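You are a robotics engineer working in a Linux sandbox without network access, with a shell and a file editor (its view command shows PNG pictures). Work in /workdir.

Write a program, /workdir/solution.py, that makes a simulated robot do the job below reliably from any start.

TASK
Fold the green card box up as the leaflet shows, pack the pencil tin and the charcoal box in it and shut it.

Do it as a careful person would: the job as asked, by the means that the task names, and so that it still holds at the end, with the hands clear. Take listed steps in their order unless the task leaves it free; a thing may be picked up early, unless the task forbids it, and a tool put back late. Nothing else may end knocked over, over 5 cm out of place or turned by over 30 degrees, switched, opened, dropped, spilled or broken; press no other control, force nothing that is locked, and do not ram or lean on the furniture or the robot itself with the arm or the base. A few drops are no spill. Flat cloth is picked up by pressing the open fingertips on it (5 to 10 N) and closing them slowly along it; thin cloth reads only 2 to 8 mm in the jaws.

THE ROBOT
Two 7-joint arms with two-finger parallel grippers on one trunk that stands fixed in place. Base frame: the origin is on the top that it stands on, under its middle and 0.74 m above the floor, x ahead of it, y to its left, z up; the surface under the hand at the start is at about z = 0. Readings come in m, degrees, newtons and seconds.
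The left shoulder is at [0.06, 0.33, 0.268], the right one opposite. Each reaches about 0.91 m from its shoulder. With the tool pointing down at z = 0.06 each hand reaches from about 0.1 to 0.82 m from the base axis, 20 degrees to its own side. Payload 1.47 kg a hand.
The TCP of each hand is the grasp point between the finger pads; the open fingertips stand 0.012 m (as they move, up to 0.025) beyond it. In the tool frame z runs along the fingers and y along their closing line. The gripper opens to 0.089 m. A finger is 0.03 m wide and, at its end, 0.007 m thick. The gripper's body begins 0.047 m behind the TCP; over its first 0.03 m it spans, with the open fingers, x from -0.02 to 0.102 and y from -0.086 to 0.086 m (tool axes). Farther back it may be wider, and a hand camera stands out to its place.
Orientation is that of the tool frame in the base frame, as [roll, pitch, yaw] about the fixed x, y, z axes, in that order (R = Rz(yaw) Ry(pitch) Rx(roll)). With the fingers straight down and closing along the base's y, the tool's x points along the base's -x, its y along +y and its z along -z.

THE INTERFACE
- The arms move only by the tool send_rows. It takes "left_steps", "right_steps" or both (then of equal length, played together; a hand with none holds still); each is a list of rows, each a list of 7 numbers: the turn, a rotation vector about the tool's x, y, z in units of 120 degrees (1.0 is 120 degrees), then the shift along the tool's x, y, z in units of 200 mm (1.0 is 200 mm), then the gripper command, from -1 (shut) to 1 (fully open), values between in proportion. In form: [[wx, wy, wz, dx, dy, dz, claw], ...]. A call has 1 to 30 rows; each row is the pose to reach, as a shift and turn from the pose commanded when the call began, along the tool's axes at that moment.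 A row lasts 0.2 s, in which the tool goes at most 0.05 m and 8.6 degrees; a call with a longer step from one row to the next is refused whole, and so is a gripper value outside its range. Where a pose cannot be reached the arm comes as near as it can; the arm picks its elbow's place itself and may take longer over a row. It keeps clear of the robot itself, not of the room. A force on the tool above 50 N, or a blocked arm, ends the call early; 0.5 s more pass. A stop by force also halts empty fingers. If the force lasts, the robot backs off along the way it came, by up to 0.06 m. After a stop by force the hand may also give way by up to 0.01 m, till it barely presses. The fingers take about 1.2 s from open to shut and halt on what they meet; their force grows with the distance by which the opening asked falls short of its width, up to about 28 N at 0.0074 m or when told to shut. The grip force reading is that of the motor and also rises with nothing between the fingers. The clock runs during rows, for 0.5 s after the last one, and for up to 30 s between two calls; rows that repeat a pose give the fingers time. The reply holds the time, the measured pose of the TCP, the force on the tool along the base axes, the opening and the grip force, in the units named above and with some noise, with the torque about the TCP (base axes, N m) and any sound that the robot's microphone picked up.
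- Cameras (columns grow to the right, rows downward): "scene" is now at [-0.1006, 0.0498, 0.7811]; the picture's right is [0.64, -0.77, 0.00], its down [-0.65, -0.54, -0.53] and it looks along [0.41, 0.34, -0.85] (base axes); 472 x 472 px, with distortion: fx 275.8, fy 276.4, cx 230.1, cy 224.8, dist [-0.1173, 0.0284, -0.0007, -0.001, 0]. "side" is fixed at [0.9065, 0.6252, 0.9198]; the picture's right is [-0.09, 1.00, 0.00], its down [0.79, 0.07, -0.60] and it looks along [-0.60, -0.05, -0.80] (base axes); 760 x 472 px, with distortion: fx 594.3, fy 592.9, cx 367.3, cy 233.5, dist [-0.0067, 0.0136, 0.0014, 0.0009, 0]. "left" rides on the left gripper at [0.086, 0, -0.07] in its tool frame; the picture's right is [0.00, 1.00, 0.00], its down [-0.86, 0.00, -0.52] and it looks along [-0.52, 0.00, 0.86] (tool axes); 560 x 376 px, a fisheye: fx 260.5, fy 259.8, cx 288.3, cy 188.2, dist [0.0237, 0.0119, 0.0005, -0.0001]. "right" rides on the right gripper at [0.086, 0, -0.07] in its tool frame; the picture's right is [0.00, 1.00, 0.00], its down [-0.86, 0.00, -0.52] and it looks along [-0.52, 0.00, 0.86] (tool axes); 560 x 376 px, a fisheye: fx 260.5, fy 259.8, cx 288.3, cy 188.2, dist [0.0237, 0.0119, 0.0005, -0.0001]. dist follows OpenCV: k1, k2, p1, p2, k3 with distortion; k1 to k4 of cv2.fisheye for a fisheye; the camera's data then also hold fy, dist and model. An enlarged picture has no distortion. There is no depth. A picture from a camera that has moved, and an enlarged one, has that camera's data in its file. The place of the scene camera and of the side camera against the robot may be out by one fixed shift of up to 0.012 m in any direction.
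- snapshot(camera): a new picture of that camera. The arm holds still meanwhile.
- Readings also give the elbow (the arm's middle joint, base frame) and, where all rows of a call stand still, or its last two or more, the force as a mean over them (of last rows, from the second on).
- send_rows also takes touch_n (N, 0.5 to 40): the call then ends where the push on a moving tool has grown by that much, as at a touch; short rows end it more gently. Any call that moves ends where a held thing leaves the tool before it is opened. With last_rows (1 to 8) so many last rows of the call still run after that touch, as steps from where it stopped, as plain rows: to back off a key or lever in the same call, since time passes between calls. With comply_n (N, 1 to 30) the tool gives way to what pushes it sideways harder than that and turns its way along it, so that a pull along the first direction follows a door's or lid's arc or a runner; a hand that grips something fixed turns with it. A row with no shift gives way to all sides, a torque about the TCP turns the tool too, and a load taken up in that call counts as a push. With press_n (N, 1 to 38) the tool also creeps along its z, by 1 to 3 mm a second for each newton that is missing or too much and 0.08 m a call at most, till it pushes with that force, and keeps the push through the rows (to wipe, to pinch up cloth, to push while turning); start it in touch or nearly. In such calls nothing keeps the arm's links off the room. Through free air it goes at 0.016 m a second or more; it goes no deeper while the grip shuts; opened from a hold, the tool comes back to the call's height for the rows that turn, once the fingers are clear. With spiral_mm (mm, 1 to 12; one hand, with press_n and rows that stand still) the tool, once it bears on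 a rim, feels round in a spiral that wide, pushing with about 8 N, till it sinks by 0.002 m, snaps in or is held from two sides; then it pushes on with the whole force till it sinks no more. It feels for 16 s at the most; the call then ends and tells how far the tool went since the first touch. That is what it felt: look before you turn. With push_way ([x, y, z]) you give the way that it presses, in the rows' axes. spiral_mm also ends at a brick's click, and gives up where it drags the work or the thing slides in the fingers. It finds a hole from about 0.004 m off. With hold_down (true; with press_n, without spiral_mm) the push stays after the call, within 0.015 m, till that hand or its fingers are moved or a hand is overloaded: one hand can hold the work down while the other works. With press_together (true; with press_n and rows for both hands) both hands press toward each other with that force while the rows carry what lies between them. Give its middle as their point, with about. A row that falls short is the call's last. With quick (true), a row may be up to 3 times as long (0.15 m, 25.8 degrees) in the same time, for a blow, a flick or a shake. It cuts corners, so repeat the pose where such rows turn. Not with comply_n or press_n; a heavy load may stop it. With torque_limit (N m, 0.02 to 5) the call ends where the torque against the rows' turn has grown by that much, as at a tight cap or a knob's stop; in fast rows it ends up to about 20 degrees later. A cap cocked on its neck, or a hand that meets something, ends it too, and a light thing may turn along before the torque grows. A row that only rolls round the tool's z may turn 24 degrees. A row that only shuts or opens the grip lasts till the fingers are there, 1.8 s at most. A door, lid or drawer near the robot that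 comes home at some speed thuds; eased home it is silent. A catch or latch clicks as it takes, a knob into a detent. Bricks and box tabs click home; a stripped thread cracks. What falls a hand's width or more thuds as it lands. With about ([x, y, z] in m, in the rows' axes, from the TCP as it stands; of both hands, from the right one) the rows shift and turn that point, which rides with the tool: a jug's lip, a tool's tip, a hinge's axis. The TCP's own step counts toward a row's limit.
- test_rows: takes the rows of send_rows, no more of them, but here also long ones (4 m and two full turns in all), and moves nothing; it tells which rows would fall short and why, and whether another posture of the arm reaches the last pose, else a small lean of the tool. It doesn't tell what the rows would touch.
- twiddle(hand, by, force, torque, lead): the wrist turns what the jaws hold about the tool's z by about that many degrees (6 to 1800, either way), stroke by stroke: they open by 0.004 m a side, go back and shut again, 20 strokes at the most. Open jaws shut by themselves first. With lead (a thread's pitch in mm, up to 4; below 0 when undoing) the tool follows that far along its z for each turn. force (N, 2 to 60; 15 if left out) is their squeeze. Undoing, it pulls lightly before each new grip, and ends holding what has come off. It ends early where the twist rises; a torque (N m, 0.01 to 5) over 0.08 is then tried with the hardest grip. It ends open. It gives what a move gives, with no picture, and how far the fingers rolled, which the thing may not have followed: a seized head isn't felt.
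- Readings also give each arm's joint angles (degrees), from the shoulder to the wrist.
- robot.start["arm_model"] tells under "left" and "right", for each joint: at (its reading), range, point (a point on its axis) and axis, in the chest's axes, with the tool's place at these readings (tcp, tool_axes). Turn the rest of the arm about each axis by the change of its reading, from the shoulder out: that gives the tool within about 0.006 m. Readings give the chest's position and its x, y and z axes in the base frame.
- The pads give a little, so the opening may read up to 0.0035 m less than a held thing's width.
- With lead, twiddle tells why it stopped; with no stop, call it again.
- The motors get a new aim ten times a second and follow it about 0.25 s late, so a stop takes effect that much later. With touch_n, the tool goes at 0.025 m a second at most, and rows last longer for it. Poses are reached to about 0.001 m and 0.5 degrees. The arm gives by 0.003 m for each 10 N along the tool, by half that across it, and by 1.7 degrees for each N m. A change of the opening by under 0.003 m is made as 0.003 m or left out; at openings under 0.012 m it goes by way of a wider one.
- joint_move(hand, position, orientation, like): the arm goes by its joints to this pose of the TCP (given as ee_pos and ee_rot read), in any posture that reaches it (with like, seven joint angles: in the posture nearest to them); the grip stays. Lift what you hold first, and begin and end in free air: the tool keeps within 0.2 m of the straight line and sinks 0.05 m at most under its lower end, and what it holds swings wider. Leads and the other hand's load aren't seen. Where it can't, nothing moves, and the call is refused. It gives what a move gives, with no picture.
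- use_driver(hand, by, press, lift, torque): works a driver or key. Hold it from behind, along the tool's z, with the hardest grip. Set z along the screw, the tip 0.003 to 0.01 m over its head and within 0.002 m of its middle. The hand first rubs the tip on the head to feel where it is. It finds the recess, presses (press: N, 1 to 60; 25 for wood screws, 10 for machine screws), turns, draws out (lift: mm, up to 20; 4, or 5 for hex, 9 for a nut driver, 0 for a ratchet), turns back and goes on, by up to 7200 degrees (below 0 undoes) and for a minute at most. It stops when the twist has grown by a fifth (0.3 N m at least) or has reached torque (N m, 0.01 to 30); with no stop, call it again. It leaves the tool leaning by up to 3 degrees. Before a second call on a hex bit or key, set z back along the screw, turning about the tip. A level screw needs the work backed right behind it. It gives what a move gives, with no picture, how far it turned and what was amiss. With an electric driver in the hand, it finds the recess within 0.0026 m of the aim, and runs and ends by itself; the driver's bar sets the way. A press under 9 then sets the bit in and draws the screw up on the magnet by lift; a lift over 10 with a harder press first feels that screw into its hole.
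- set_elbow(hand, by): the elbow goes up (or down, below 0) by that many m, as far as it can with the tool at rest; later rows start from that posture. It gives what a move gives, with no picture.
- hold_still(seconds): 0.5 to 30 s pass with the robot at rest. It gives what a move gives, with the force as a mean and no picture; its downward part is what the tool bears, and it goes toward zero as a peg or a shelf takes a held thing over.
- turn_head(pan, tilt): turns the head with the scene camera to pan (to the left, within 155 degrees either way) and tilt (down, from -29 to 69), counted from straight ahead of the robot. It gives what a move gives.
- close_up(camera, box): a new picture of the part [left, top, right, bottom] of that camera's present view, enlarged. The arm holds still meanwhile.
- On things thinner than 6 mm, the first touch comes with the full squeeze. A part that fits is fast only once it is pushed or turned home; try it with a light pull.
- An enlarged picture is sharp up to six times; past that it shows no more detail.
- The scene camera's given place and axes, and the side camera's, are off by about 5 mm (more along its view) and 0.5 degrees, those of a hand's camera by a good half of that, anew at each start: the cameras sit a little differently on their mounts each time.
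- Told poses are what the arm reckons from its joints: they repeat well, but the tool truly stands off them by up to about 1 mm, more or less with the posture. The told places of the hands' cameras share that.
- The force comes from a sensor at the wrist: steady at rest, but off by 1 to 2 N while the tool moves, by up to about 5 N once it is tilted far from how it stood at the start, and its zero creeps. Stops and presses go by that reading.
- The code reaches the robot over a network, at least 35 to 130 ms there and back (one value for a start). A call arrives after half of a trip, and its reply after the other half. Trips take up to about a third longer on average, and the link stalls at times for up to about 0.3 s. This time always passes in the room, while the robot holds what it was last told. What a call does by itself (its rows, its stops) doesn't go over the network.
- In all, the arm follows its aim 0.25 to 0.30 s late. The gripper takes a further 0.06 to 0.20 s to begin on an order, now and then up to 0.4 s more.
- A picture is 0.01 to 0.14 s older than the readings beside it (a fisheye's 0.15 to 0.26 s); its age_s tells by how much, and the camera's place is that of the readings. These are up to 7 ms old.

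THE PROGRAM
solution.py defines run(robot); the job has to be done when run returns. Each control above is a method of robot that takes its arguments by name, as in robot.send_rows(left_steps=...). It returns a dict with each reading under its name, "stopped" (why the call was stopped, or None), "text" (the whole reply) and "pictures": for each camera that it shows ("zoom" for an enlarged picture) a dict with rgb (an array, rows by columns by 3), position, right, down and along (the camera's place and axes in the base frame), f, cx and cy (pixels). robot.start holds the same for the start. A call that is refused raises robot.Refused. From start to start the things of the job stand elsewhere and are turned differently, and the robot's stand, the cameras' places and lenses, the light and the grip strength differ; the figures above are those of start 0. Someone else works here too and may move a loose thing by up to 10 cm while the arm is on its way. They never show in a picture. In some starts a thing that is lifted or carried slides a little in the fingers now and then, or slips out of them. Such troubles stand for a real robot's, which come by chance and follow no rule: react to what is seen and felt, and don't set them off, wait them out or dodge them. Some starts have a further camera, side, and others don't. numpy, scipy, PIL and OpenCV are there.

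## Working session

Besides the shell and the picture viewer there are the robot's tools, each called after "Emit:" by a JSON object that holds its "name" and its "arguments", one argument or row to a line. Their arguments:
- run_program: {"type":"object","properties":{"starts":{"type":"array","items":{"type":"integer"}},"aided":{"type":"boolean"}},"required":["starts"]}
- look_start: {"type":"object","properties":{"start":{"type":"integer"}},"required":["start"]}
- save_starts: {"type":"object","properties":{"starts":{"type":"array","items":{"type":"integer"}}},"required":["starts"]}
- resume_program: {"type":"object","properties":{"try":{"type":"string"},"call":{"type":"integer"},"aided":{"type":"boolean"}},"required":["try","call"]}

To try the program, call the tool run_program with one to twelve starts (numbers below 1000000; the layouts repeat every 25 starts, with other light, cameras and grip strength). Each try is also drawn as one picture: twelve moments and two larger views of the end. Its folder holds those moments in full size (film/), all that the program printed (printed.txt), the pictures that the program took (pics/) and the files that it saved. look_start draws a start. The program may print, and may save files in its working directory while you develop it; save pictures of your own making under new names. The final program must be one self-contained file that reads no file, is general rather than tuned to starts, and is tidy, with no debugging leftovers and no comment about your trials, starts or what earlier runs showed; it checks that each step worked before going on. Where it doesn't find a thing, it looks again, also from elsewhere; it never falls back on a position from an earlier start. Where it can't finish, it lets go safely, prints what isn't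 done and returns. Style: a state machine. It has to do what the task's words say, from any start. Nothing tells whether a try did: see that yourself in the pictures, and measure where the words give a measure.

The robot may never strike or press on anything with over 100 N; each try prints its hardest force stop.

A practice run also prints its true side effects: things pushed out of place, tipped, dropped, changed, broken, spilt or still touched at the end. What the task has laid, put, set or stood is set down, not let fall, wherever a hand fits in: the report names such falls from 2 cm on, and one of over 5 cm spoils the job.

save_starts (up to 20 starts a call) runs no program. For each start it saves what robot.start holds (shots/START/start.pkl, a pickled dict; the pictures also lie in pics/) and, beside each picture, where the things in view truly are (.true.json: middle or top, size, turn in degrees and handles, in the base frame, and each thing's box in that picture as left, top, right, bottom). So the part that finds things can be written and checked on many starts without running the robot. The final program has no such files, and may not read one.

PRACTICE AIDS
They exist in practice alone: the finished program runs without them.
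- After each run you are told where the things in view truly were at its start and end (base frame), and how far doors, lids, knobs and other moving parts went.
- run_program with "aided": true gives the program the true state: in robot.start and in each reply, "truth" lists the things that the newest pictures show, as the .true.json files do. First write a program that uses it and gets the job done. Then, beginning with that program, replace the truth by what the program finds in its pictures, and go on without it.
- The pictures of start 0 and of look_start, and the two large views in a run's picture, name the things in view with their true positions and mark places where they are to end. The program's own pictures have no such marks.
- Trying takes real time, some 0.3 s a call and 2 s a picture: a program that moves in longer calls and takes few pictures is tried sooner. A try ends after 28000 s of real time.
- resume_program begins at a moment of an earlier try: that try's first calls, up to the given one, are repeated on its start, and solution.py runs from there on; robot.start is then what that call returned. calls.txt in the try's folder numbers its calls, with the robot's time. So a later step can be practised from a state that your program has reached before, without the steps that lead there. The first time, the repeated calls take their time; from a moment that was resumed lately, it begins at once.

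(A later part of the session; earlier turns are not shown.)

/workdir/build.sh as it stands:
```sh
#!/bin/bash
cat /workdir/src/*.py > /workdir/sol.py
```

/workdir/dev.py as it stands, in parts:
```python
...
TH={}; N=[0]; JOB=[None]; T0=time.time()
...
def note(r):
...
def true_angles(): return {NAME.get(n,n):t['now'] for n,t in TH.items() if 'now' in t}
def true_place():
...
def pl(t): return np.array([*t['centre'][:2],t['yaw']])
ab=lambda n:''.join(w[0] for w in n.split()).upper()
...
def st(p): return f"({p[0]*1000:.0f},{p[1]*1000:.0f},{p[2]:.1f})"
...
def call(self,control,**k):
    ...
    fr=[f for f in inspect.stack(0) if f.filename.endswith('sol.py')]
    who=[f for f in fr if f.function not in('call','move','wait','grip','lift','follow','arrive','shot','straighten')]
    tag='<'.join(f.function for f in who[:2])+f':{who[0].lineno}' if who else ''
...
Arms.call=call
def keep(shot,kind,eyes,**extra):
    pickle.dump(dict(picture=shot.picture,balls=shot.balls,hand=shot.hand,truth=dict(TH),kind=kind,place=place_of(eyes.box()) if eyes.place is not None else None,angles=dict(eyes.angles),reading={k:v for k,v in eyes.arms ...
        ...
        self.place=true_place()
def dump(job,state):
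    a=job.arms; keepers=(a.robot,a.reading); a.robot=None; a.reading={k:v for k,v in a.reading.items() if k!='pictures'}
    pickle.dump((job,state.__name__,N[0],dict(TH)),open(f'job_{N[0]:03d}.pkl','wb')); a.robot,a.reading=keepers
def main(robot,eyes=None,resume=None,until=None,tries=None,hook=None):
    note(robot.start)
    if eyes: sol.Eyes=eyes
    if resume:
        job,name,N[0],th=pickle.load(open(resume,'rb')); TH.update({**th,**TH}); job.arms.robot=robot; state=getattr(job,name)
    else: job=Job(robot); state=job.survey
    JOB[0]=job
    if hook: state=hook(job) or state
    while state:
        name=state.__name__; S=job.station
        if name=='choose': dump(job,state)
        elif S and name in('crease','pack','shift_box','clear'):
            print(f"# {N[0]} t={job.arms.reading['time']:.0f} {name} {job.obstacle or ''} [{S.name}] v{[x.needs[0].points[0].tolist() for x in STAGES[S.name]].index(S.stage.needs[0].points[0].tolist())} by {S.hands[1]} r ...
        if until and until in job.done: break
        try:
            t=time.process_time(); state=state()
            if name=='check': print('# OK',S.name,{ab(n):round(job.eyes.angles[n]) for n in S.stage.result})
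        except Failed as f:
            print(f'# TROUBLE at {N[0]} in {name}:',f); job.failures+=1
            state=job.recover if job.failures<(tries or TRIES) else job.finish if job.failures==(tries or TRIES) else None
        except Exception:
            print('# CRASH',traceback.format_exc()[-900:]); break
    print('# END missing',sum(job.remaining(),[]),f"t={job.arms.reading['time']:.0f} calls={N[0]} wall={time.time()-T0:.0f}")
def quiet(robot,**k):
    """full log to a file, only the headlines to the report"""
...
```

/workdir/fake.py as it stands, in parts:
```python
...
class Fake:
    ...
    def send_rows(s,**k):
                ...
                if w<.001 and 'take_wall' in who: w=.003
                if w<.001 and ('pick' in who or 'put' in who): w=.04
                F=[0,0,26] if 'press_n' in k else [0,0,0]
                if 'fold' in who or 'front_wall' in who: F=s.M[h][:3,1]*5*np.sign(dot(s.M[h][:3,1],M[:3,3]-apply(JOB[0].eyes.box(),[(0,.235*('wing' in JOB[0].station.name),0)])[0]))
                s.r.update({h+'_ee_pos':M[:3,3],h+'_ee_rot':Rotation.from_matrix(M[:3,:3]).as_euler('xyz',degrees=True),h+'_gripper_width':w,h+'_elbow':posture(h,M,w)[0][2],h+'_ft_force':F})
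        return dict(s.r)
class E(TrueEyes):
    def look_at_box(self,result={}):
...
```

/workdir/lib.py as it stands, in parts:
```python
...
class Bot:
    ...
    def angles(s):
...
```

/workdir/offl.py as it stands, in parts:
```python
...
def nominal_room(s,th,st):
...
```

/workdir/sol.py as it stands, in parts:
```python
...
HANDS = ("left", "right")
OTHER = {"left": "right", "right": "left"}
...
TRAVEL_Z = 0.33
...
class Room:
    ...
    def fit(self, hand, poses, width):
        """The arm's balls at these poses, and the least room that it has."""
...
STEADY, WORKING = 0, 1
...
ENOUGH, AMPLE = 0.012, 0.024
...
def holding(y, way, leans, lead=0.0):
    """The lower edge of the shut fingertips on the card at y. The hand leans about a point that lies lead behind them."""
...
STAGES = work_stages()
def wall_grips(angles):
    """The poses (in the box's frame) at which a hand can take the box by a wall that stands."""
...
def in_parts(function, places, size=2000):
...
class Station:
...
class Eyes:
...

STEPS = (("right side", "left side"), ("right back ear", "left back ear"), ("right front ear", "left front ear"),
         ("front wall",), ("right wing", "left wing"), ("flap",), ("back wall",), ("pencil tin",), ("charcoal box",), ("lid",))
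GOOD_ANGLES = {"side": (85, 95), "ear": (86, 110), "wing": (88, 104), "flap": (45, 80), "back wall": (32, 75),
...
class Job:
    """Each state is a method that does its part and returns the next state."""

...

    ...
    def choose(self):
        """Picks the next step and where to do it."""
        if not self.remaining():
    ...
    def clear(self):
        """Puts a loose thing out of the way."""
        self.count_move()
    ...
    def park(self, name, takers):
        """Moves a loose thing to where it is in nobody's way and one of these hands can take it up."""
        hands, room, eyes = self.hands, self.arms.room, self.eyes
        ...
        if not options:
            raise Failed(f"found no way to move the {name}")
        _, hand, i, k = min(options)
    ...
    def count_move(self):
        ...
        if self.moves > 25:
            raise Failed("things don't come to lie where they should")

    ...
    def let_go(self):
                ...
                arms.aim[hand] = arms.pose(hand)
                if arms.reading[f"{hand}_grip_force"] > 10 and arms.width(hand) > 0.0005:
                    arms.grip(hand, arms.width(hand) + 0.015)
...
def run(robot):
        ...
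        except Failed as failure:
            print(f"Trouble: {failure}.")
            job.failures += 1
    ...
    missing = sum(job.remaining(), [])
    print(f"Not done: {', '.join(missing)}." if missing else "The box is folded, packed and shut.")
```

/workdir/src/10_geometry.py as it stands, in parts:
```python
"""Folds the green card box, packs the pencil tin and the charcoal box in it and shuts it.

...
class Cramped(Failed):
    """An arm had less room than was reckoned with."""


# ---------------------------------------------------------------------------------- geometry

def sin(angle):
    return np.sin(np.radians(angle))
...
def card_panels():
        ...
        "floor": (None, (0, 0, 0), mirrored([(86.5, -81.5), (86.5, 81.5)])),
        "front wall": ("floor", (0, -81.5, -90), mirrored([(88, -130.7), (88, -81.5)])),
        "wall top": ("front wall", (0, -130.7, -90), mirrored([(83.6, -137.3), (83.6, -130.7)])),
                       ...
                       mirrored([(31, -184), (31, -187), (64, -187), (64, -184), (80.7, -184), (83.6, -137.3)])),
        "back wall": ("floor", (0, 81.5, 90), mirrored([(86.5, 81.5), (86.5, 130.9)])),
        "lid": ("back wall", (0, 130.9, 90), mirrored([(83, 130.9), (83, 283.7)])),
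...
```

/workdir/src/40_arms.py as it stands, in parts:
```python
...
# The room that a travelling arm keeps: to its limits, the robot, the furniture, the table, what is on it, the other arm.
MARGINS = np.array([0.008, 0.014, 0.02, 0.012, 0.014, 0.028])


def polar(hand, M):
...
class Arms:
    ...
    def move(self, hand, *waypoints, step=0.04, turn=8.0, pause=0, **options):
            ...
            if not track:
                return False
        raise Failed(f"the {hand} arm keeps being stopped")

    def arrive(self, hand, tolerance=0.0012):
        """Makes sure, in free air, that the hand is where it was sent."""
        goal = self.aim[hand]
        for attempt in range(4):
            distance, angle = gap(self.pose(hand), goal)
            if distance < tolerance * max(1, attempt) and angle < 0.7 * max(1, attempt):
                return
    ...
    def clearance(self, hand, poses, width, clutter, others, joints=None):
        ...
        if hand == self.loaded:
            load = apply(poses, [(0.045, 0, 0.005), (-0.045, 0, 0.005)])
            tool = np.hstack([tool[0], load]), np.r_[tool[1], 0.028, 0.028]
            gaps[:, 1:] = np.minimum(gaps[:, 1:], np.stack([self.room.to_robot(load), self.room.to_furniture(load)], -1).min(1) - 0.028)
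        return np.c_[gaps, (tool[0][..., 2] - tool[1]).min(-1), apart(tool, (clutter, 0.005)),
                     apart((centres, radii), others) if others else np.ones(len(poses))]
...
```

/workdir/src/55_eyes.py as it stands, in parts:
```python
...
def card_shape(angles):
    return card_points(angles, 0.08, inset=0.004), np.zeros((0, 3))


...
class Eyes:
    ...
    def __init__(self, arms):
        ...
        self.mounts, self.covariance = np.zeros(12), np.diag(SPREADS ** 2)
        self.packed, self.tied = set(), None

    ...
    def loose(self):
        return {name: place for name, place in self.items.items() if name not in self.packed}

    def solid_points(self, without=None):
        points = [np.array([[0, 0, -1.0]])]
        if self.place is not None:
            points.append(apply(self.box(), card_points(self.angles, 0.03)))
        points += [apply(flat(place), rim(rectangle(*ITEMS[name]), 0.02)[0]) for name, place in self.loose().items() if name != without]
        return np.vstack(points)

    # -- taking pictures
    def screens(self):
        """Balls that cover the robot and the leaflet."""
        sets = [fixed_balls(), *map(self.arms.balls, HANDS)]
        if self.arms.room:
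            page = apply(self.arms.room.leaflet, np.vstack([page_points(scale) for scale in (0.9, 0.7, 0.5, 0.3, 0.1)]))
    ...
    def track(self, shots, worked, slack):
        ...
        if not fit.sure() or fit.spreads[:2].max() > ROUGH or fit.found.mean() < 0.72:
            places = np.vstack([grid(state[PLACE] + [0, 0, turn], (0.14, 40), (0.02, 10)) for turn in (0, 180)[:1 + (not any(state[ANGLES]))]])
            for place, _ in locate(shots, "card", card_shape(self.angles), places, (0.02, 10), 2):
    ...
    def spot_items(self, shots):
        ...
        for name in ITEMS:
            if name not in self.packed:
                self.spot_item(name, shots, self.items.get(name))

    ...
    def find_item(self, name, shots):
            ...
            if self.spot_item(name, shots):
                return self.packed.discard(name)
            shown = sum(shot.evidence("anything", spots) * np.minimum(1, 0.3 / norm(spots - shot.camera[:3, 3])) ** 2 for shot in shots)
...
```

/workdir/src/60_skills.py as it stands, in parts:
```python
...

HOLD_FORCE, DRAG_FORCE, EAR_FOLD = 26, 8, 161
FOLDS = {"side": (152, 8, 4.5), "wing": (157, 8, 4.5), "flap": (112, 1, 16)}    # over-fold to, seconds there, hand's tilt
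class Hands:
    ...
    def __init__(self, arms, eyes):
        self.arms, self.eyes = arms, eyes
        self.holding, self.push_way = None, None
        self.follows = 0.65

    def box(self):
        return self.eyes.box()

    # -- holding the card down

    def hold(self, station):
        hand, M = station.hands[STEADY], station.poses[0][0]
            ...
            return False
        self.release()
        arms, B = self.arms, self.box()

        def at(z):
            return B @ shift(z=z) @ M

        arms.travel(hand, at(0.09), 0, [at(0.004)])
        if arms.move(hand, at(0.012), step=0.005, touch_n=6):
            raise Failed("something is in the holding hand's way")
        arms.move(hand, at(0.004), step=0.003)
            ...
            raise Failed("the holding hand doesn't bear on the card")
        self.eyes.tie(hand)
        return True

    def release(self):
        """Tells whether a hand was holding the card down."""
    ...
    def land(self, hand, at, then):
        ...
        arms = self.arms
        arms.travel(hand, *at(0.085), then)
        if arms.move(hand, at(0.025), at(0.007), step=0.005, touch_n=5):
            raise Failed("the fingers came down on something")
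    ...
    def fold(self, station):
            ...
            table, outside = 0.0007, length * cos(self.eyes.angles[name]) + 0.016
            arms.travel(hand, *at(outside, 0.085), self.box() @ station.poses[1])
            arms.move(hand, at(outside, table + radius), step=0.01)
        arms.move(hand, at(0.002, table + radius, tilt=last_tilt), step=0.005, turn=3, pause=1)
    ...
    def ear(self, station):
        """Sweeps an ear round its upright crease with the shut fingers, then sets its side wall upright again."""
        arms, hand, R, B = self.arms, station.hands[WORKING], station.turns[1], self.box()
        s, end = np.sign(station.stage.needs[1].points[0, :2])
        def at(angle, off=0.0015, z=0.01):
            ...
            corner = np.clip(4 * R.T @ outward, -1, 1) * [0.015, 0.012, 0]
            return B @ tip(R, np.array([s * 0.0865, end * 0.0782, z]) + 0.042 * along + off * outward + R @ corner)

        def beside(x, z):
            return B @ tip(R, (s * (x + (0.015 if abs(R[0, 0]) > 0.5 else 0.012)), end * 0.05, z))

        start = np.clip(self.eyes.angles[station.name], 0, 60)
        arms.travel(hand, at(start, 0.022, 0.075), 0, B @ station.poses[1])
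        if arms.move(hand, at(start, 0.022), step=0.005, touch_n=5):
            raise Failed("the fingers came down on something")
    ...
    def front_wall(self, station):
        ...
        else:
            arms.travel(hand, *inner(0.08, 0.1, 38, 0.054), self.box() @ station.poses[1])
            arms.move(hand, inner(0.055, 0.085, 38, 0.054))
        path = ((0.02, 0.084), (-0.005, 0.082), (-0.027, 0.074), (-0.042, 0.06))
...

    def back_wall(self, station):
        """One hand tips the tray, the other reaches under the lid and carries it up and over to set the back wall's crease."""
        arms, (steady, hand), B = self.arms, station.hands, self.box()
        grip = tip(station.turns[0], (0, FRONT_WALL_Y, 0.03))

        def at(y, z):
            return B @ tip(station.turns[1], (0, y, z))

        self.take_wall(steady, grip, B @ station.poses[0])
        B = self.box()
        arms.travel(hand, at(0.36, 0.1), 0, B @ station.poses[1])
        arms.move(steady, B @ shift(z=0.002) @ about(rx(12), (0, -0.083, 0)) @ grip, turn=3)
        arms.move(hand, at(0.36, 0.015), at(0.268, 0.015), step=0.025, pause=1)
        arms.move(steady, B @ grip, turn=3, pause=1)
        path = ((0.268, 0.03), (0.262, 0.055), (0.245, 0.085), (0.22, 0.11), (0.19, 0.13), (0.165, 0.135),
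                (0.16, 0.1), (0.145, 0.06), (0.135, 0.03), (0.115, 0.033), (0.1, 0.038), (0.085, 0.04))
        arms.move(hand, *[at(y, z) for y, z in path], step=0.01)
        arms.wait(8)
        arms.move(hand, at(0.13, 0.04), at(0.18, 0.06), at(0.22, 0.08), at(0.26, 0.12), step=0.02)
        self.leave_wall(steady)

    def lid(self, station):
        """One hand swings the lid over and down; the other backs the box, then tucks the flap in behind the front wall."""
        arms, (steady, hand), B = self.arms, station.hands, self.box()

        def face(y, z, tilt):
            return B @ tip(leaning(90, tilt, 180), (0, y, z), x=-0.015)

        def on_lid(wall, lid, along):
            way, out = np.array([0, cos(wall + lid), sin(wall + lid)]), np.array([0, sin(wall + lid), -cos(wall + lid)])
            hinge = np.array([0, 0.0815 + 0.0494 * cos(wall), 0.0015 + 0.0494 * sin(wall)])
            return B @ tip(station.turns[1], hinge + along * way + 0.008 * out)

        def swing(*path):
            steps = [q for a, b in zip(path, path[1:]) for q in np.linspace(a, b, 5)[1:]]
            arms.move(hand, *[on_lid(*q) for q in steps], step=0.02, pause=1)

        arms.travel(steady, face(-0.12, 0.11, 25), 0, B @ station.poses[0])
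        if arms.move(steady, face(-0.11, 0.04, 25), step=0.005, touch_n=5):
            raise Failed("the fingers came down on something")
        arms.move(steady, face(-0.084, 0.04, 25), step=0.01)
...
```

```bash
cd /workdir; cp -r src src_ctx6; python - <<'EOF'
import re
def sub(path, old, new, count=1):
    s=open(path).read()
    assert s.count(old)>=1, (path, old)
    assert count!=1 or s.count(old)==1, (path, old, s.count(old))
    open(path,'w').write(s.replace(old,new))

G='src/10_geometry.py'
sub(G,'''    """An arm had less room than was reckoned with."""
''','''    """An arm had less room than was reckoned with."""


class Changed(Failed):
    """Things don't lie as they did when the step was planned."""
''')

E='src/55_eyes.py'
sub(E,'''    return card_points(angles, 0.08, inset=0.004), np.zeros((0, 3))
''','''    edge = np.nonzero(OUTLINE.cut & (OUTLINE.points[:, 2] == 0))[0][::4]
    beside = OUTLINE.points[edge] + 0.012 * OUTLINE.outward[edge]
    return card_points(angles, 0.08, inset=0.004), beside[(OUTLINE.panel_at(beside) < 0) & (max(angles.values()) < 10)]
''')
sub(E,"self.packed, self.tied = set(), None","self.taken, self.tied = set(), None")
sub(E,"if name not in self.packed}","if name not in self.taken}")
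sub(E,"            if name not in self.packed:\n","            if name not in self.taken:\n")
sub(E,"return self.packed.discard(name)","return")
sub(E,'''        """Balls that cover the robot and the leaflet."""
        sets = [fixed_balls(), *map(self.arms.balls, HANDS)]
''','''        """Balls that cover the robot, its load and the leaflet."""
        sets = [fixed_balls(), *map(self.arms.balls, HANDS)]
        if self.arms.loaded:
            sets.append((apply(self.arms.pose(self.arms.loaded), LOAD), np.full(len(LOAD), LOAD_RADIUS)))
''')
sub(E,'''    def solid_points(self, without=None):
        points = [np.array([[0, 0, -1.0]])]
        if self.place is not None:
            points.append(apply(self.box(), card_points(self.angles, 0.03)))
        points += [apply(flat(place), rim(rectangle(*ITEMS[name]), 0.02)[0]) for name, place in self.loose().items() if name != without]
        return np.vstack(points)
''','''    def solid_points(self, without=None, above=-1.0):
        points = [np.array([[9.0, 0, 1]])]
        if self.place is not None:
            points.append(apply(self.box(), card_points(self.angles, 0.03)))
        points += [apply(flat(place), rim(rectangle(*ITEMS[name]), 0.02)[0]) for name, place in self.loose().items() if name != without]
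        return np.vstack([part[part[:, 2] > above] for part in points])
''')
sub(E,"not any(state[ANGLES])","state[ANGLES].max() < 10")

A='src/40_arms.py'
sub(A,'''MARGINS = np.array([0.008, 0.014, 0.02, 0.012, 0.014, 0.028])
''','''MARGINS = np.array([0.008, 0.014, 0.02, 0.012, 0.014, 0.028])
LOAD, LOAD_RADIUS = np.array([(x, 0, 0.005) for x in (-0.045, 0, 0.045)]), 0.028
''')
sub(A,'''            load = apply(poses, [(0.045, 0, 0.005), (-0.045, 0, 0.005)])
            tool = np.hstack([tool[0], load]), np.r_[tool[1], 0.028, 0.028]
            gaps[:, 1:] = np.minimum(gaps[:, 1:], np.stack([self.room.to_robot(load), self.room.to_furniture(load)], -1).min(1) - 0.028)
''','''            load = apply(poses, LOAD)
            tool = np.hstack([tool[0], load]), np.r_[tool[1], [LOAD_RADIUS] * len(LOAD)]
            gaps[:, 1:] = np.minimum(gaps[:, 1:], np.stack([self.room.to_robot(load), self.room.to_furniture(load)], -1).min(1) - LOAD_RADIUS)
''')

S='src/60_skills.py'
sub(S,'''        self.holding, self.push_way = None, None
        self.follows = 0.65

    def box(self):
        return self.eyes.box()
''','''        self.station, self.planned = None, None
        self.holding, self.push_way, self.source = None, None, None
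        self.follows = 0.65

    def box(self):
        return self.eyes.box()

    def begin(self, station):
        self.station, self.planned = station, self.box()

    def obstacle(self, room=0.01):
        """A loose thing that is in the way of the step in hand, or None."""
        others = {name: place for name, place in self.eyes.loose().items() if name != self.station.name or len(self.station.route) > 1}
        return next((name for name, place in others.items() if self.station.room_for(name, place[None])[0] < room), None)

    def approach(self, hand, hover, then, within=FINE):
        """Takes the hand to hover(), a pose and opening by the box, and corrects it by a fresh look."""
        arms = self.arms
        for slack in (1.0, 0.15, 0.15):
            arms.travel(hand, *hover(), then)
            there = arms.aim[hand]
            self.eyes.look_at_box(within=within if slack == 1 else ROUGH, slack=slack)
            distance, angle = gap(self.box(), self.planned)
            if distance > 0.012 or angle > 4 or self.obstacle(0.003):
                raise Changed("something has been moved")
            if gap(there, arms.aim[hand])[0] < 0.005:
                return arms.move(hand, hover(), step=0.01)
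        return arms.travel(hand, *hover(), then)
''')
sub(S,'''            return False
        self.release()
        arms, B = self.arms, self.box()

        def at(z):
            return B @ shift(z=z) @ M

        arms.travel(hand, at(0.09), 0, [at(0.004)])
''','''            return
        self.release()
        arms = self.arms

        def at(z):
            return self.box() @ shift(z=z) @ M

        self.approach(hand, lambda: (at(0.09), 0), [at(0.004)], ROUGH)
''')
sub(S,'''        self.eyes.tie(hand)
        return True

    def release''','''        self.eyes.tie(hand)

    def release''')
sub(S,"        arms.travel(hand, *at(0.085), then)\n","        self.approach(hand, lambda: at(0.085), then)\n")
sub(S,"            arms.travel(hand, *at(outside, 0.085), self.box() @ station.poses[1])\n","            self.approach(hand, lambda: at(outside, 0.085), self.box() @ station.poses[1])\n")
sub(S,"arms, hand, R, B = self.arms, station.hands[WORKING], station.turns[1], self.box()","arms, hand, R = self.arms, station.hands[WORKING], station.turns[1]")
sub(S,"            return B @ tip(R, np.array([s * 0.0865","            return self.box() @ tip(R, np.array([s * 0.0865")
sub(S,"            return B @ tip(R, (s * (x +","            return self.box() @ tip(R, (s * (x +")
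sub(S,"        arms.travel(hand, at(start, 0.022, 0.075), 0, B @ station.poses[1])\n","        self.approach(hand, lambda: (at(start, 0.022, 0.075), 0), self.box() @ station.poses[1])\n")
sub(S,"            arms.travel(hand, *inner(0.08, 0.1, 38, 0.054), self.box() @ station.poses[1])\n","            self.approach(hand, lambda: inner(0.08, 0.1, 38, 0.054), self.box() @ station.poses[1])\n")
s=open(S).read()
a=s.index('    def back_wall(self'); 
s=s[:a]+'''    def back_wall(self, station):
        """One hand tips the tray, the other reaches under the lid and carries it up and over to set the back wall's crease."""
        arms, (steady, hand) = self.arms, station.hands
        grip = tip(station.turns[0], (0, FRONT_WALL_Y, 0.03))

        def at(y, z):
            return self.box() @ tip(station.turns[1], (0, y, z))

        self.take_wall(steady, grip, self.box() @ station.poses[0])
        self.approach(hand, lambda: (at(0.36, 0.1), 0), self.box() @ station.poses[1], ROUGH)
        held = arms.aim[steady]
        self.eyes.tie(None)
        arms.move(steady, shift(z=0.002) @ self.box() @ about(rx(12), (0, -0.083, 0)) @ np.linalg.inv(self.box()) @ held, turn=3)
        if arms.move(hand, at(0.36, 0.015), step=0.005, touch_n=5):
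            raise Failed("the fingers came down on something")
        arms.move(hand, at(0.268, 0.015), step=0.025, pause=1)
        arms.move(steady, held, turn=3, pause=1)
        path = ((0.268, 0.03), (0.262, 0.055), (0.245, 0.085), (0.22, 0.11), (0.19, 0.13), (0.165, 0.135),
                (0.16, 0.1), (0.145, 0.06), (0.135, 0.03), (0.115, 0.033), (0.1, 0.038), (0.085, 0.04))
        arms.move(hand, *[at(y, z) for y, z in path], step=0.01)
        arms.wait(8)
        arms.move(hand, at(0.13, 0.04), at(0.18, 0.06), at(0.22, 0.08), at(0.26, 0.12), step=0.02)
        self.leave_wall(steady)

    def lid(self, station):
        """One hand swings the lid over and down; the other backs the box, then tucks the flap in behind the front wall."""
        arms, (steady, hand) = self.arms, station.hands
        wall, lid = self.eyes.angles["back wall"], self.eyes.angles["lid"]

        def face(y, z, tilt):
            return self.box() @ tip(leaning(90, tilt, 180), (0, y, z), x=-0.015)

        def on_lid(wall, lid, along, off=0.008):
            way, out = np.array([0, cos(wall + lid), sin(wall + lid)]), np.array([0, sin(wall + lid), -cos(wall + lid)])
            hinge = np.array([0, 0.0815 + 0.0494 * cos(wall), 0.0015 + 0.0494 * sin(wall)])
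            return self.box() @ tip(station.turns[1], hinge + along * way + off * out)

        def swing(*path):
            steps = [q for a, b in zip(path, path[1:]) for q in np.linspace(a, b, 5)[1:]]
            arms.move(hand, *[on_lid(*q) for q in steps], step=0.02, pause=1)

        self.approach(steady, lambda: (face(-0.12, 0.11, 25), 0), self.box() @ station.poses[0])
        if arms.move(steady, face(-0.11, 0.04, 25), step=0.005, touch_n=5):
            raise Failed("the fingers came down on something")
        arms.busy = steady
        self.approach(hand, lambda: (on_lid(wall - 3, lid - 7, 0.1, 0.03), 0), self.box() @ station.poses[1], ROUGH)
        arms.move(steady, face(-0.084, 0.04, 25), step=0.01)
        swing((wall - 3, lid - 7, 0.085), (max(wall, 60), max(lid, 22), 0.08), (max(wall, 78), max(lid, 22), 0.075),
              (90, max(lid, 22), 0.07), (90, max(lid, 40), 0.064), (90, 55, 0.06), (90, 65, 0.058), (90, 73, 0.058))
        arms.move(steady, face(-0.1, 0.04, 25), face(-0.1, 0.058, 10), step=0.01)
        arms.move(steady, face(-0.068, 0.058, 10), step=0.003, pause=1)
        swing((90, 73, 0.058), (90, 78, 0.059), (90, 83, 0.06), (90, 88, 0.061), (90, 92, 0.062))
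        arms.move(steady, face(-0.11, 0.06, 10), step=0.01)
        swing((90, 92, 0.062), (90, 97, 0.064), (90, 102, 0.066))
        arms.wait(3)
        arms.lift(hand, 0.15, step=0.01)
        arms.lift(steady, 0.13)
        arms.busy = None

    # -- moving the box

    def take_wall(self, hand, grip, then):
        arms = self.arms
        self.approach(hand, lambda: (shift(z=0.06) @ self.box() @ grip, 0.035), then, ROUGH)
        if arms.move(hand, self.box() @ grip, step=0.005, touch_n=4):
            raise Failed("the fingers came down on the wall")
        arms.busy = hand
        if not 0.0005 < arms.grip(hand, 0) < 0.013:
            raise Failed("the fingers don't hold the wall")
        self.eyes.tie(hand)

    def leave_wall(self, hand):
        self.eyes.tie(None)
        self.arms.busy = None
        self.arms.grip(hand, 0.035)
        self.arms.lift(hand, 0.12)

    def slide(self, route):
        """Takes the box by a wall and slides it along the route, as far as one grip reaches."""
        def reached(choice):
            free = self.arms.room.fit(choice[0], flat(route) @ choice[1], 0.035)[2]
            count = np.argmin(np.r_[free > 0, False])
            return count, min(free[:count].min(initial=1), ENOUGH), self.eyes.knows_camera(choice[0])

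        hand, grip = max(itertools.product(HANDS, wall_grips(self.eyes.angles)), key=reached)
        route = route[:reached((hand, grip))[0]]
        if len(route) < 2:
            raise Failed("no grip takes the box along its way")
        self.take_wall(hand, grip, flat(route) @ grip)
        card = apply(flat(route[::2]), card_points(self.eyes.angles, 0.05)).reshape(-1, 3)
        if apart(self.arms.balls(OTHER[hand]), (card, 0.0)) < 0.03:
            self.arms.give_way(OTHER[hand], (card, 0.0))
        self.arms.make_room(hand, flat(route) @ grip, 0.035)
        self.arms.move(hand, *flat(route[1:]) @ grip, step=0.015, turn=4, pause=1)
        self.leave_wall(hand)
        self.eyes.place = route[-1]

    def drag(self, route):
        """Draws the flat blank some way along the route with the open fingertips; it follows them only in part."""
        arms, B = self.arms, self.box()
        wanted = (route[norm(route[:, :2] - route[0, :2]) < 0.08][-1] - route[0]) * [1, 1, 0]
        stroke = wanted / self.follows
        spots = apply(B, [(x, y, CARD) for x, y in ((0, 0), (0.04, 0), (-0.04, 0), (0, -0.06), (0, 0.08), (0, -0.11), (0, 0.2))])
        spots = spots[arms.room.on_table(spots) > 0.05] - (stroke - wanted) / 2
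        strokes = np.array([[tip(down(camera), spot + s * stroke, 0.06) for s in (0, 0.5, 1)]
                            for spot in spots for camera in range(0, 360, 30)])
        free = np.array([arms.room.fit(hand, strokes, 0.06)[2].min(-1) for hand in HANDS])
        which, best = np.unravel_index(np.argmax(np.minimum(free, AMPLE)), free.shape)
        if free.max() <= 0:
            raise Failed("no hand can draw the blank along its way")
        hand, start = HANDS[which], strokes[best, 0]
        self.approach(hand, lambda: (shift(z=0.08) @ start, 0.06), strokes[best], ROUGH)
        arms.move(hand, shift(z=0.03) @ start, step=0.02)
        arms.move(hand, shift(z=-0.004) @ start, step=0.004, touch_n=2)
        if arms.aim[hand][2, 3] > start[2, 3] + 0.006:
            raise Failed("the fingers came down on something")
        arms.move(hand, pause=8, press_n=DRAG_FORCE)
        arms.move(hand, pose(p=stroke) @ arms.aim[hand], step=0.005, pause=1, press_n=DRAG_FORCE)
        arms.lift(hand, 0.12)
        self.eyes.place = route[0] + wanted
        self.eyes.look_at_box(slack=3)
        if norm(stroke) > 0.03:
            self.follows = np.clip(dot(self.eyes.place - route[0], stroke) / dot(stroke, stroke), 0.5, 0.9)

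    # -- the loose things

    def grasp_room(self, name, hand, grasps, places):
        """For each place of the thing and each grasp, the room that the hand has."""
        poses = flat(places)[:, None] @ grasps
        centres, radii, free = self.arms.room.fit(hand, poses, ITEMS[name][1] + 0.024)
        return np.minimum(free, apart((centres, radii), (self.eyes.solid_points(name, above=0.008), -0.005)))

    def pick(self, name, hand, grasps):
        """Takes the thing up by one of these grasps (poses in its own frame) and tells by which."""
        arms, eyes, width, planned = self.arms, self.eyes, ITEMS[name][1], self.eyes.items[name]
        grasp = grasps[np.argmax(np.minimum(self.grasp_room(name, hand, grasps, planned[None])[0], ENOUGH))]
        arms.travel(hand, shift(z=0.09) @ flat(planned) @ grasp, 0.08, [flat(planned) @ grasp])
        shots = [eyes.shot(hand)]
        if not eyes.spot_item(name, shots, planned):
            eyes.find_item(name, shots)
            raise Changed(f"the {name} has been moved")
        distance, angle = gap(flat(planned), flat(eyes.items[name]))
        if distance > 0.02 or angle > 15 or self.grasp_room(name, hand, grasp[None], eyes.items[name][None]).max() < 0:
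            raise Changed(f"the {name} has been moved")
        M = flat(eyes.items[name]) @ grasp
        arms.move(hand, (shift(z=0.06) @ M, width + 0.024), step=0.015)
        if arms.move(hand, M, step=0.005, touch_n=4) and arms.aim[hand][2, 3] > M[2, 3] + 0.006:
            raise Failed(f"the fingers came down on the {name}")
        if not -0.005 < arms.grip(hand, 0) - width < 0.003:
            raise Failed(f"the fingers don't hold the {name}")
        arms.loaded, self.source = hand, (name, M)
        eyes.taken.add(name)
        arms.move(hand, shift(z=0.04) @ M, step=0.015)
        return grasp

    def set_down(self, name, M):
        """Lowers the thing in hand to that pose of the hand, and lets go of it once it lies there."""
        arms, hand, width = self.arms, self.arms.loaded, ITEMS[name][1]
        above = arms.aim[hand][2, 3]
        if arms.width(hand) < width - 0.006:
            raise Failed(f"the {name} is no longer in the fingers")
        arms.move(hand, shift(z=-0.008) @ M, step=0.004, touch_n=3)
        if 0.005 < arms.aim[hand][2, 3] - M[2, 3] < 0.03:
            arms.move(hand, pause=15, press_n=8)
        if arms.aim[hand][2, 3] - M[2, 3] > 0.014:
            raise Failed(f"the {name} came down on something")
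        arms.loaded = None
        arms.grip(hand, width + 0.012)
        arms.lift(hand, above + 0.02)
        arms.grip(hand, 0.08)

    def put(self, name, M, place):
        """Sets the thing in hand down on the table at a place; M is the hand's pose there."""
        self.arms.travel(self.arms.loaded, shift(z=0.04) @ M, 0, [M])
        self.set_down(name, M)
        self.eyes.items[name] = place
        self.eyes.taken.discard(name)

    def put_in_box(self, name):
        """Sets the thing in hand down in its place in the box, and looks whether it lies there."""
        hand, eyes = self.arms.loaded, self.eyes

        def at(z):
            return self.box() @ tip(self.station.turns[0], (0, PACKED_Y[name], CARD + GRASP_Z + z), ITEMS[name][1])

        self.approach(hand, lambda: (at(0.07), 0), [at(0)], ROUGH)
        self.set_down(name, at(0))
        eyes.items[name] = place = place_of(self.box() @ shift(y=PACKED_Y[name]))
        shots = [eyes.shot(hand)]
        if not eyes.spot_item(name, shots, place):
            eyes.find_item(name, shots)
        corners = apply(np.linalg.inv(flat(place)) @ flat(eyes.items[name]), rectangle(*ITEMS[name][:2]))
        if (abs(corners).max(0) > (0.088, ITEMS[name][1] / 2 + 0.016, 1)).any():
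            raise Failed(f"the {name} doesn't lie in its place")

    def unload(self):
        """Takes a thing that is still in the fingers back to where it came from; one that is lost counts as loose again."""
        arms, hand, (name, M) = self.arms, self.arms.loaded, self.source
        place = self.eyes.items[name]
        if arms.width(hand) > ITEMS[name][1] - 0.006:
            arms.aim[hand] = arms.pose(hand)
            arms.lift(hand, 0.1)
            return self.put(name, M, place)
        arms.loaded = None
        self.eyes.taken.discard(name)
        self.eyes.items[name] = place_of(arms.pose(hand))
        arms.lift(hand, 0.16)
        arms.grip(hand, 0.08)
        return self.eyes.find_item(name, [self.eyes.shot(hand)])


def item_grasps(name, tilts):
    """Grasps across the thing's width, in its own frame, the plainest first."""
    return np.array([tip(ry(tilt) @ down(camera), (x, 0, GRASP_Z + 0.015 * sin(abs(tilt))), ITEMS[name][1])
                     for tilt in tilts for x in (0, 0.02, -0.02) for camera in (0, 180)])


'''
s=s.replace("HOLD_FORCE, DRAG_FORCE, EAR_FOLD = 26, 8, 161","HOLD_FORCE, DRAG_FORCE, EAR_FOLD, GRASP_Z = 26, 8, 161, 0.004")
open(S,'w').write(s)
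EOF
cat > src/70_job.py <<'EOF'
# ---------------------------------------------------------------------------------- the state machine

STEPS = (("right side", "left side"), ("right back ear", "left back ear"), ("right front ear", "left front ear"),
         ("front wall",), ("right wing", "left wing"), ("flap",), ("back wall",), ("pencil tin",), ("charcoal box",), ("lid",))
GOOD_ANGLES = {"side": (81, 98), "ear": (86, 112), "wing": (86, 106), "flap": (45, 80), "back wall": (32, 75),
               "front wall": (82, 97), "lid": (86, 102)}
TRIES, MOVES = 6, 25


class Job:
    """Each state is a method that does its part and returns the next state."""

    def __init__(self, robot):
        self.arms = Arms(robot)
        self.eyes = Eyes(self.arms)
        self.hands = Hands(self.arms, self.eyes)
        self.done, self.worked, self.surveyed = set(), (), False
        self.failures, self.moves = 0, 0

    def remaining(self):
        return [names for group in STEPS if (names := [name for name in group if name not in self.done])]

    def survey(self):
        for hand in HANDS:
            self.arms.lift(hand, TRAVEL_Z)
        self.eyes.survey()
        self.surveyed = True
        return self.choose

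    def choose(self):
        """Picks the next step and where to do it."""
        if not self.remaining():
            return self.finish
        (now, *later), eyes, hands = self.remaining(), self.eyes, self.hands
        station = find_station(self.arms.room, eyes.angles, eyes.loose(), place_of(eyes.box()), now, sum(later, []))
        hands.begin(station)
        if hands.obstacle():
            state = self.clear
        elif len(station.route) > 1:
            state = self.shift_box
        else:
            state = self.pack if station.name in ITEMS else self.crease
        if (state != self.crease or not hands.holds_for(station)) and hands.release():
            eyes.look_at_box(slack=2)
            return self.choose
        return state

    def clear(self):
        """Puts a loose thing out of the way."""
        self.park(self.hands.obstacle(), HANDS)
        return self.moved

    def shift_box(self):
        route = self.hands.station.route
        if len(wall_grips(self.eyes.angles)):
            self.hands.slide(route)
            self.eyes.look_at_box()
        else:
            self.hands.drag(route)
        return self.moved

    def moved(self):
        self.moves += 1
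        if self.moves > MOVES:
            raise Failed("things don't come to lie where they should")
        return self.choose

    def crease(self):
        hands, station = self.hands, self.hands.station
        self.worked = (station.name,)
        if station.name in ("back wall", "lid"):
            (hands.lid if station.name == "lid" else hands.back_wall)(station)
        else:
            hands.hold(station)
            {"ear": hands.ear, "wall": hands.front_wall}.get(station.name.split()[-1], hands.fold)(station)
        return self.check

    def check(self):
        """Looks whether the crease of the last step stands as it should."""
        name, result = self.hands.station.name, self.hands.station.stage.result
        self.eyes.angles.update(result)
        self.eyes.look_at_box(self.worked)
        low, high = GOOD_ANGLES.get(name) or GOOD_ANGLES[name.split()[-1]]
        if not low <= self.eyes.angles[name] <= high:
            raise Failed(f"the {name} stands at {self.eyes.angles[name]:.0f} degrees")
        return self.step_done

    def pack(self):
        hands, name, hand = self.hands, self.hands.station.name, self.hands.station.hands[WORKING]
        grasps = item_grasps(name, [0])[:2]
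        if hands.grasp_room(name, hand, grasps, self.eyes.items[name][None]).max() < 0.004:
            self.park(name, [hand])
            return self.moved
        hands.pick(name, hand, grasps)
        hands.put_in_box(name)
        return self.step_done

    def park(self, name, takers):
        """Moves a loose thing to where it is in nobody's way and one of these hands can take it up."""
        hands, room, eyes = self.hands, self.arms.room, self.eyes
        start, grasps = eyes.items[name], item_grasps(name, (0, 15, -15, 30, -30))
        places = np.array([(x, y, start[2] + turn) for x in np.arange(-0.2, 0.8, 0.03) for y in np.arange(-0.9, 0.9, 0.03)
                           for turn in range(0, 360, 30)])
        corners = apply(flat(places), rectangle(*ITEMS[name][:2]))
        places = places[np.minimum(room.on_table(corners), room.to_furniture(corners)).min(-1) > 0.03]
        takeable = [in_parts(lambda part: hands.grasp_room(name, taker, grasps[:2], part).max(1), places) for taker in takers]
        places = places[np.max(takeable, 0) > AMPLE]
        away = np.minimum(hands.station.room_for(name, places), near_item(name, places, eyes.solid_points(without=name)))
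        places, away = places[away > 0.025], away[away > 0.025]
        cost = norm((places - start) * [1, 1, 0]) + 0.0005 * abs(wrap(places[:, 2] - start[2])) + 3 * np.maximum(0.16 - away, 0)
        options = []
        for hand in HANDS:
            free = np.minimum(hands.grasp_room(name, hand, grasps, start[None])[0], ENOUGH)
            for i in np.argsort(-free, kind="stable")[:min(4, (free > 0).sum())]:
                there = in_parts(lambda part: hands.grasp_room(name, hand, grasps[i, None], part)[:, 0], places)
                options += [(cost[k] + cramped(free[i]) + 0.005 * i, hand, i, k) for k in np.nonzero(there > ENOUGH)[0]]
        if not options:
            raise Failed(f"found no way to move the {name}")
        _, hand, i, k = min(options)
        hands.pick(name, hand, grasps[i, None])
        hands.put(name, flat(places[k]) @ grasps[i], places[k])

    def step_done(self):
        self.done.add(self.hands.station.name)
        self.worked, self.failures, self.moves, self.arms.room.caution = (), 0, 0, 0.0
        return self.choose

    def after(self, failure):
        """The state that follows a failure."""
        self.moves += isinstance(failure, Changed)
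        self.failures += not isinstance(failure, Changed) or self.moves > MOVES
        if isinstance(failure, Cramped) and self.surveyed:
            self.arms.room.caution = (self.arms.room.caution + 0.006) % 0.02
        return self.recover if self.failures < TRIES else self.finish if self.failures == TRIES else None

    def recover(self):
        """Hands off, then a fresh look."""
        self.let_go()
        if not self.surveyed:
            return self.survey
        self.eyes.taken &= self.done
        self.eyes.look_at_box(self.worked, slack=2)
        return self.choose

    def let_go(self):
        arms = self.arms
        if arms.loaded:
            self.hands.unload()
        for hand in HANDS:
            if not self.hands.holding or hand != self.hands.holding[0]:
                arms.aim[hand] = arms.pose(hand)
                if arms.reading[f"{hand}_grip_force"] > 10 and arms.width(hand) > 0.0005:
                    arms.grip(hand, arms.width(hand) + 0.015)
                arms.lift(hand, 0.12)
        self.hands.release()
        self.eyes.tie(None)
        arms.busy = None

    def finish(self):
        self.let_go()


def run(robot):
    job = Job(robot)
    state = job.survey
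    while state:
        try:
            state = state()
        except Failed as failure:
            print(f"Trouble: {failure}.")
            state = job.after(failure)
    missing = sum(job.remaining(), [])
    print(f"Not done: {', '.join(missing)}." if missing else "The box is folded, packed and shut.")
EOF
python - <<'EOF'
S='/workdir/src/60_skills.py'
s=open(S).read()
old=s[s.index("    def hold(self, station):"):s.index("        def at(z):\n            return self.box() @ shift(z=z) @ M")]
s=s.replace(old,'''    def holds_for(self, station):
        return self.holding == (station.hands[STEADY], station.poses[0][0].tolist())

    def hold(self, station):
        arms, hand, M = self.arms, station.hands[STEADY], station.poses[0][0]
        if self.holding:
            return

''')
open(S,'w').write(s)
EOF
./build.sh; python -c "import sol"
```

```text
(no output)
```

```bash
cd /workdir; cp dev.py dev_old.py; python - <<'EOF'
s=open('dev.py').read()
a=s.index('def keep(shot'); b=s.index('def dump(job')
s=s[:a]+'''_shot=Eyes.shot
def shot(self,camera):
    s=_shot(self,camera); s.n=N[0]; return s
Eyes.shot=shot
_track=Eyes.track
def track(self,shots,worked,slack):
    t=time.process_time(); before=(self.state(),self.covariance.copy()); fit=_track(self,shots,worked,slack)
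    pickle.dump(dict(shots=[(s.n,s.picture,s.balls,s.hand) for s in shots],prior=before,worked=worked,slack=slack,truth=dict(TH),fit=fit.state),open(f'trk_{N[0]:03d}_{len(shots)}.pkl','wb'))
    print(f"  {N[0]} trk {''.join((s.hand or 's')[0] for s in shots)} {st(fit.state)} n={fit.found.sum()} f={fit.found.mean():.2f} sd={fit.spreads[:2].max()*1000:.1f},{fit.spreads[2]:.2f}",*[f"{ab(w)}={fit.state[CREASE[w]]:.0f}~{fit.spreads[CREASE[w]]:.1f}{tuple(map(int,fit.count(w)))}" for w in worked],f"{time.process_time()-t:.0f}s")
    return fit
Eyes.track=track
_look=Eyes.look_at_box
def look(self,*a,**k):
    r=_look(self,*a,**k)
    if TH:
        d=place_of(np.linalg.inv(flat(true_place()))@self.box()); ta=true_angles()
        print(f"  {N[0]} ERR {st(d)}",*[f"{ab(n)}{self.angles[n]-v:+.0f}" for n,v in ta.items() if abs(self.angles[n]-v)>3.5],*[n[0]+st(ierr(self,n)) for n in self.loose() if n in TH and norm(ierr(self,n)[:2])>.005])
    return r
Eyes.look_at_box=look
def ierr(e,n):
    d=place_of(np.linalg.inv(flat(pl(TH[n])))@flat(e.items[n])); d[2]=(d[2]+90)%180-90; return d
_spot=Eyes.spot_item
def spot(self,name,shots,near=None):
    r=_spot(self,name,shots,near)
    if inspect.stack(0)[1].function!='spot_items':
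        pickle.dump(dict(shots=[(s.n,s.picture,s.balls,s.hand,s.camera) for s in shots],name=name,near=near,truth=dict(TH)),open(f'itm_{N[0]:03d}.pkl','wb'))
        print(f"  {N[0]} item {name[0]} {st(self.items[name]) if r else 'none'}",*(['ERR',st(ierr(self,name)),f"z={TH[name]['centre'][2]*1000:.0f} tilt={TH[name].get('tilt')}"] if r and name in TH else []))
    return r
Eyes.spot_item=spot
'''+s[b:]
a=s.index('def main(robot'); b=s.index('def quiet(')
s=s[:a]+'''def main(robot,eyes=None,resume=None,until=None,tries=None,hook=None):
    note(robot.start)
    if eyes: sol.Eyes=eyes
    if tries: sol.TRIES=tries
    if resume:
        job,name,N[0],th=pickle.load(open(resume,'rb')); TH.update({**th,**TH}); job.arms.robot=robot; state=getattr(job,name)
    else: job=Job(robot); state=job.survey
    JOB[0]=job
    if hook: state=hook(job) or state
    while state:
        name=state.__name__; S=job.hands.station
        if name=='choose': dump(job,state)
        elif S and name in('crease','pack','shift_box','clear'):
            print(f"# {N[0]} t={job.arms.reading['time']:.0f} {name} {job.hands.obstacle() or ''} [{S.name}] v{[x.needs[0].points[0].tolist() for x in STAGES[S.name]].index(S.stage.needs[0].points[0].tolist())} by {S.hands[1]} room={S.room*1000:.0f} at {st(place_of(job.eyes.box()))}"+(f" -> {st(S.place)}" if len(S.route)>1 else ''))
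        if until and until in job.done: break
        try:
            state=state()
            if name=='check': print('# OK',S.name,round(job.eyes.angles[S.name]),*(['true',round(true_angles().get(S.name,-1))] if TH else []))
        except Failed as f:
            print(f'# TROUBLE at {N[0]} in {name}:',f); state=job.after(f)
        except Exception:
            print('# CRASH',traceback.format_exc()[-900:]); break
    print('# END missing',sum(job.remaining(),[]),f"t={job.arms.reading['time']:.0f} calls={N[0]} wall={time.time()-T0:.0f} cpu={time.process_time():.0f}")
'''+s[b:]
s=s.replace("'shot','straighten')]","'shot','straighten','glance','<listcomp>')]")
open('dev.py','w').write(s)
s=open('fake.py').read()
a=s.index('class E(TrueEyes)'); b=s.index('r=Fake(')
s=s[:a]+'''class E(Eyes):
    def survey(self):
        from offl import nominal_room
        c=TH['green card box']['centre']; s=1 if (c[1]<0 or c[0]<0.1) else 0
        self.arms.room=nominal_room(s,TH,None); self.place=true_place(); self.items={n:pl(TH[n]) for n in ITEMS}
    def look_at_box(self,worked=(),within=ROUGH,slack=1.0,shots=None):
        points=apply(self.box(),card_points(self.angles,0.05))
        if not self.glance(points): self.view(points)
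    def spot_item(self,*a): return True
'''+s[b:]
s=s.replace("('pick' in who or 'put' in who): w=.04","(JOB[0].arms.loaded or 'pick' in who): w=.04")
s=s.replace("JOB[0].station.name","JOB[0].hands.station.name")
open('fake.py','w').write(s)
EOF
export OMP_NUM_THREADS=1 OPENBLAS_NUM_THREADS=1; (timeout 500 python fake.py 0 > /tmp/f0.txt 2>&1 &  timeout 500 python fake.py 10 > /tmp/f10.txt 2>&1; wait); grep -h '^#' /tmp/f0.txt | cut -c1-150; tail -3 /tmp/f0.txt | cut -c1-200;  grep -h '^#' /tmp/f10.txt | tail -12| cut -c1-150
```

```text
# 2 t=2 shift_box  [right side] v0 by left room=22 at (382,464,138.7) -> (379,511,138.7)
# 12 t=22 crease  [right side] v0 by left room=22 at (379,511,138.7)
# OK right side 87 true 0
# 41 t=66 crease  [left side] v0 by left room=17 at (379,511,138.7)
# OK left side 87 true 0
# 67 t=102 crease  [left back ear] v0 by left room=24 at (379,511,138.7)
# OK left back ear 92 true 0
# 87 t=134 crease  [right back ear] v0 by left room=16 at (379,511,138.7)
# OK right back ear 92 true 0
# 107 t=160 crease  [right front ear] v0 by left room=24 at (379,511,138.7)
# OK right front ear 92 true 0
# 129 t=196 crease  [left front ear] v0 by left room=24 at (379,511,138.7)
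# OK left front ear 92 true 0
# 145 t=215 clear pencil tin [front wall] v0 by left room=17 at (379,511,138.7)
# 161 t=247 crease  [front wall] v0 by left room=17 at (379,511,138.7)
# OK front wall 90 true 0
# 199 t=315 shift_box  [left wing] v0 by left room=24 at (379,511,138.7) -> (439,631,146.2)
# 211 t=333 crease  [left wing] v0 by left room=24 at (439,631,146.2)
# OK left wing 92 true 0
# 234 t=371 crease  [right wing] v0 by left room=17 at (439,631,146.2)
# OK right wing 92 true -1
# 257 t=400 shift_box  [flap] v0 by right room=19 at (439,631,146.2) -> (479,565,143.9)
# 270 t=421 crease  [flap] v0 by right room=19 at (479,565,143.9)
# OK flap 58 true -1
# 298 t=465 shift_box  [back wall] v0 by right room=24 at (479,565,143.9) -> (319,511,161.2)
# 310 t=485 crease  [back wall] v0 by right room=24 at (319,511,161.2)
# TROUBLE at 315 in crease: the right arm finds no clear way
# 318 t=494 crease  [back wall] v0 by right room=19 at (319,511,161.2)
# TROUBLE at 323 in crease: the right arm finds no clear way
# END missing ['back wall', 'pencil tin', 'charcoal box', 'lid'] t=504 calls=325 wall=95 cpu=93
  324 t=503 send let_go<finish:1956 l tip=[  0.  -78.2  95.4] F=[0. 0. 0.] w=0.0 
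  325 t=504 send let_go<finish:1956 r tip=[-142.5  291.   175. ] F=[0. 0. 0.] w=30.0 O=[0 0 0] 
# END missing ['back wall', 'pencil tin', 'charcoal box', 'lid'] t=504 calls=325 wall=95 cpu=93
# OK right wing 92 true -1
# 235 t=337 crease  [flap] v0 by right room=19 at (468,512,167.7)
# OK flap 58 true 0
# 263 t=378 crease  [back wall] v0 by right room=24 at (468,512,167.7)
# OK back wall 45 true 0
# 288 t=423 pack  [pencil tin] v0 by left room=24 at (468,512,167.7)
# 307 t=455 pack  [charcoal box] v0 by left room=24 at (468,512,167.7)
# 323 t=487 pack  [charcoal box] v0 by left room=24 at (468,512,167.7)
# 349 t=530 shift_box  [lid] v0 by right room=24 at (468,512,167.7) -> (448,452,165.5)
# 361 t=548 crease  [lid] v0 by right room=24 at (448,452,165.5)
# OK lid 93 true 0
# END missing [] t=592 calls=385 wall=85 cpu=83
```

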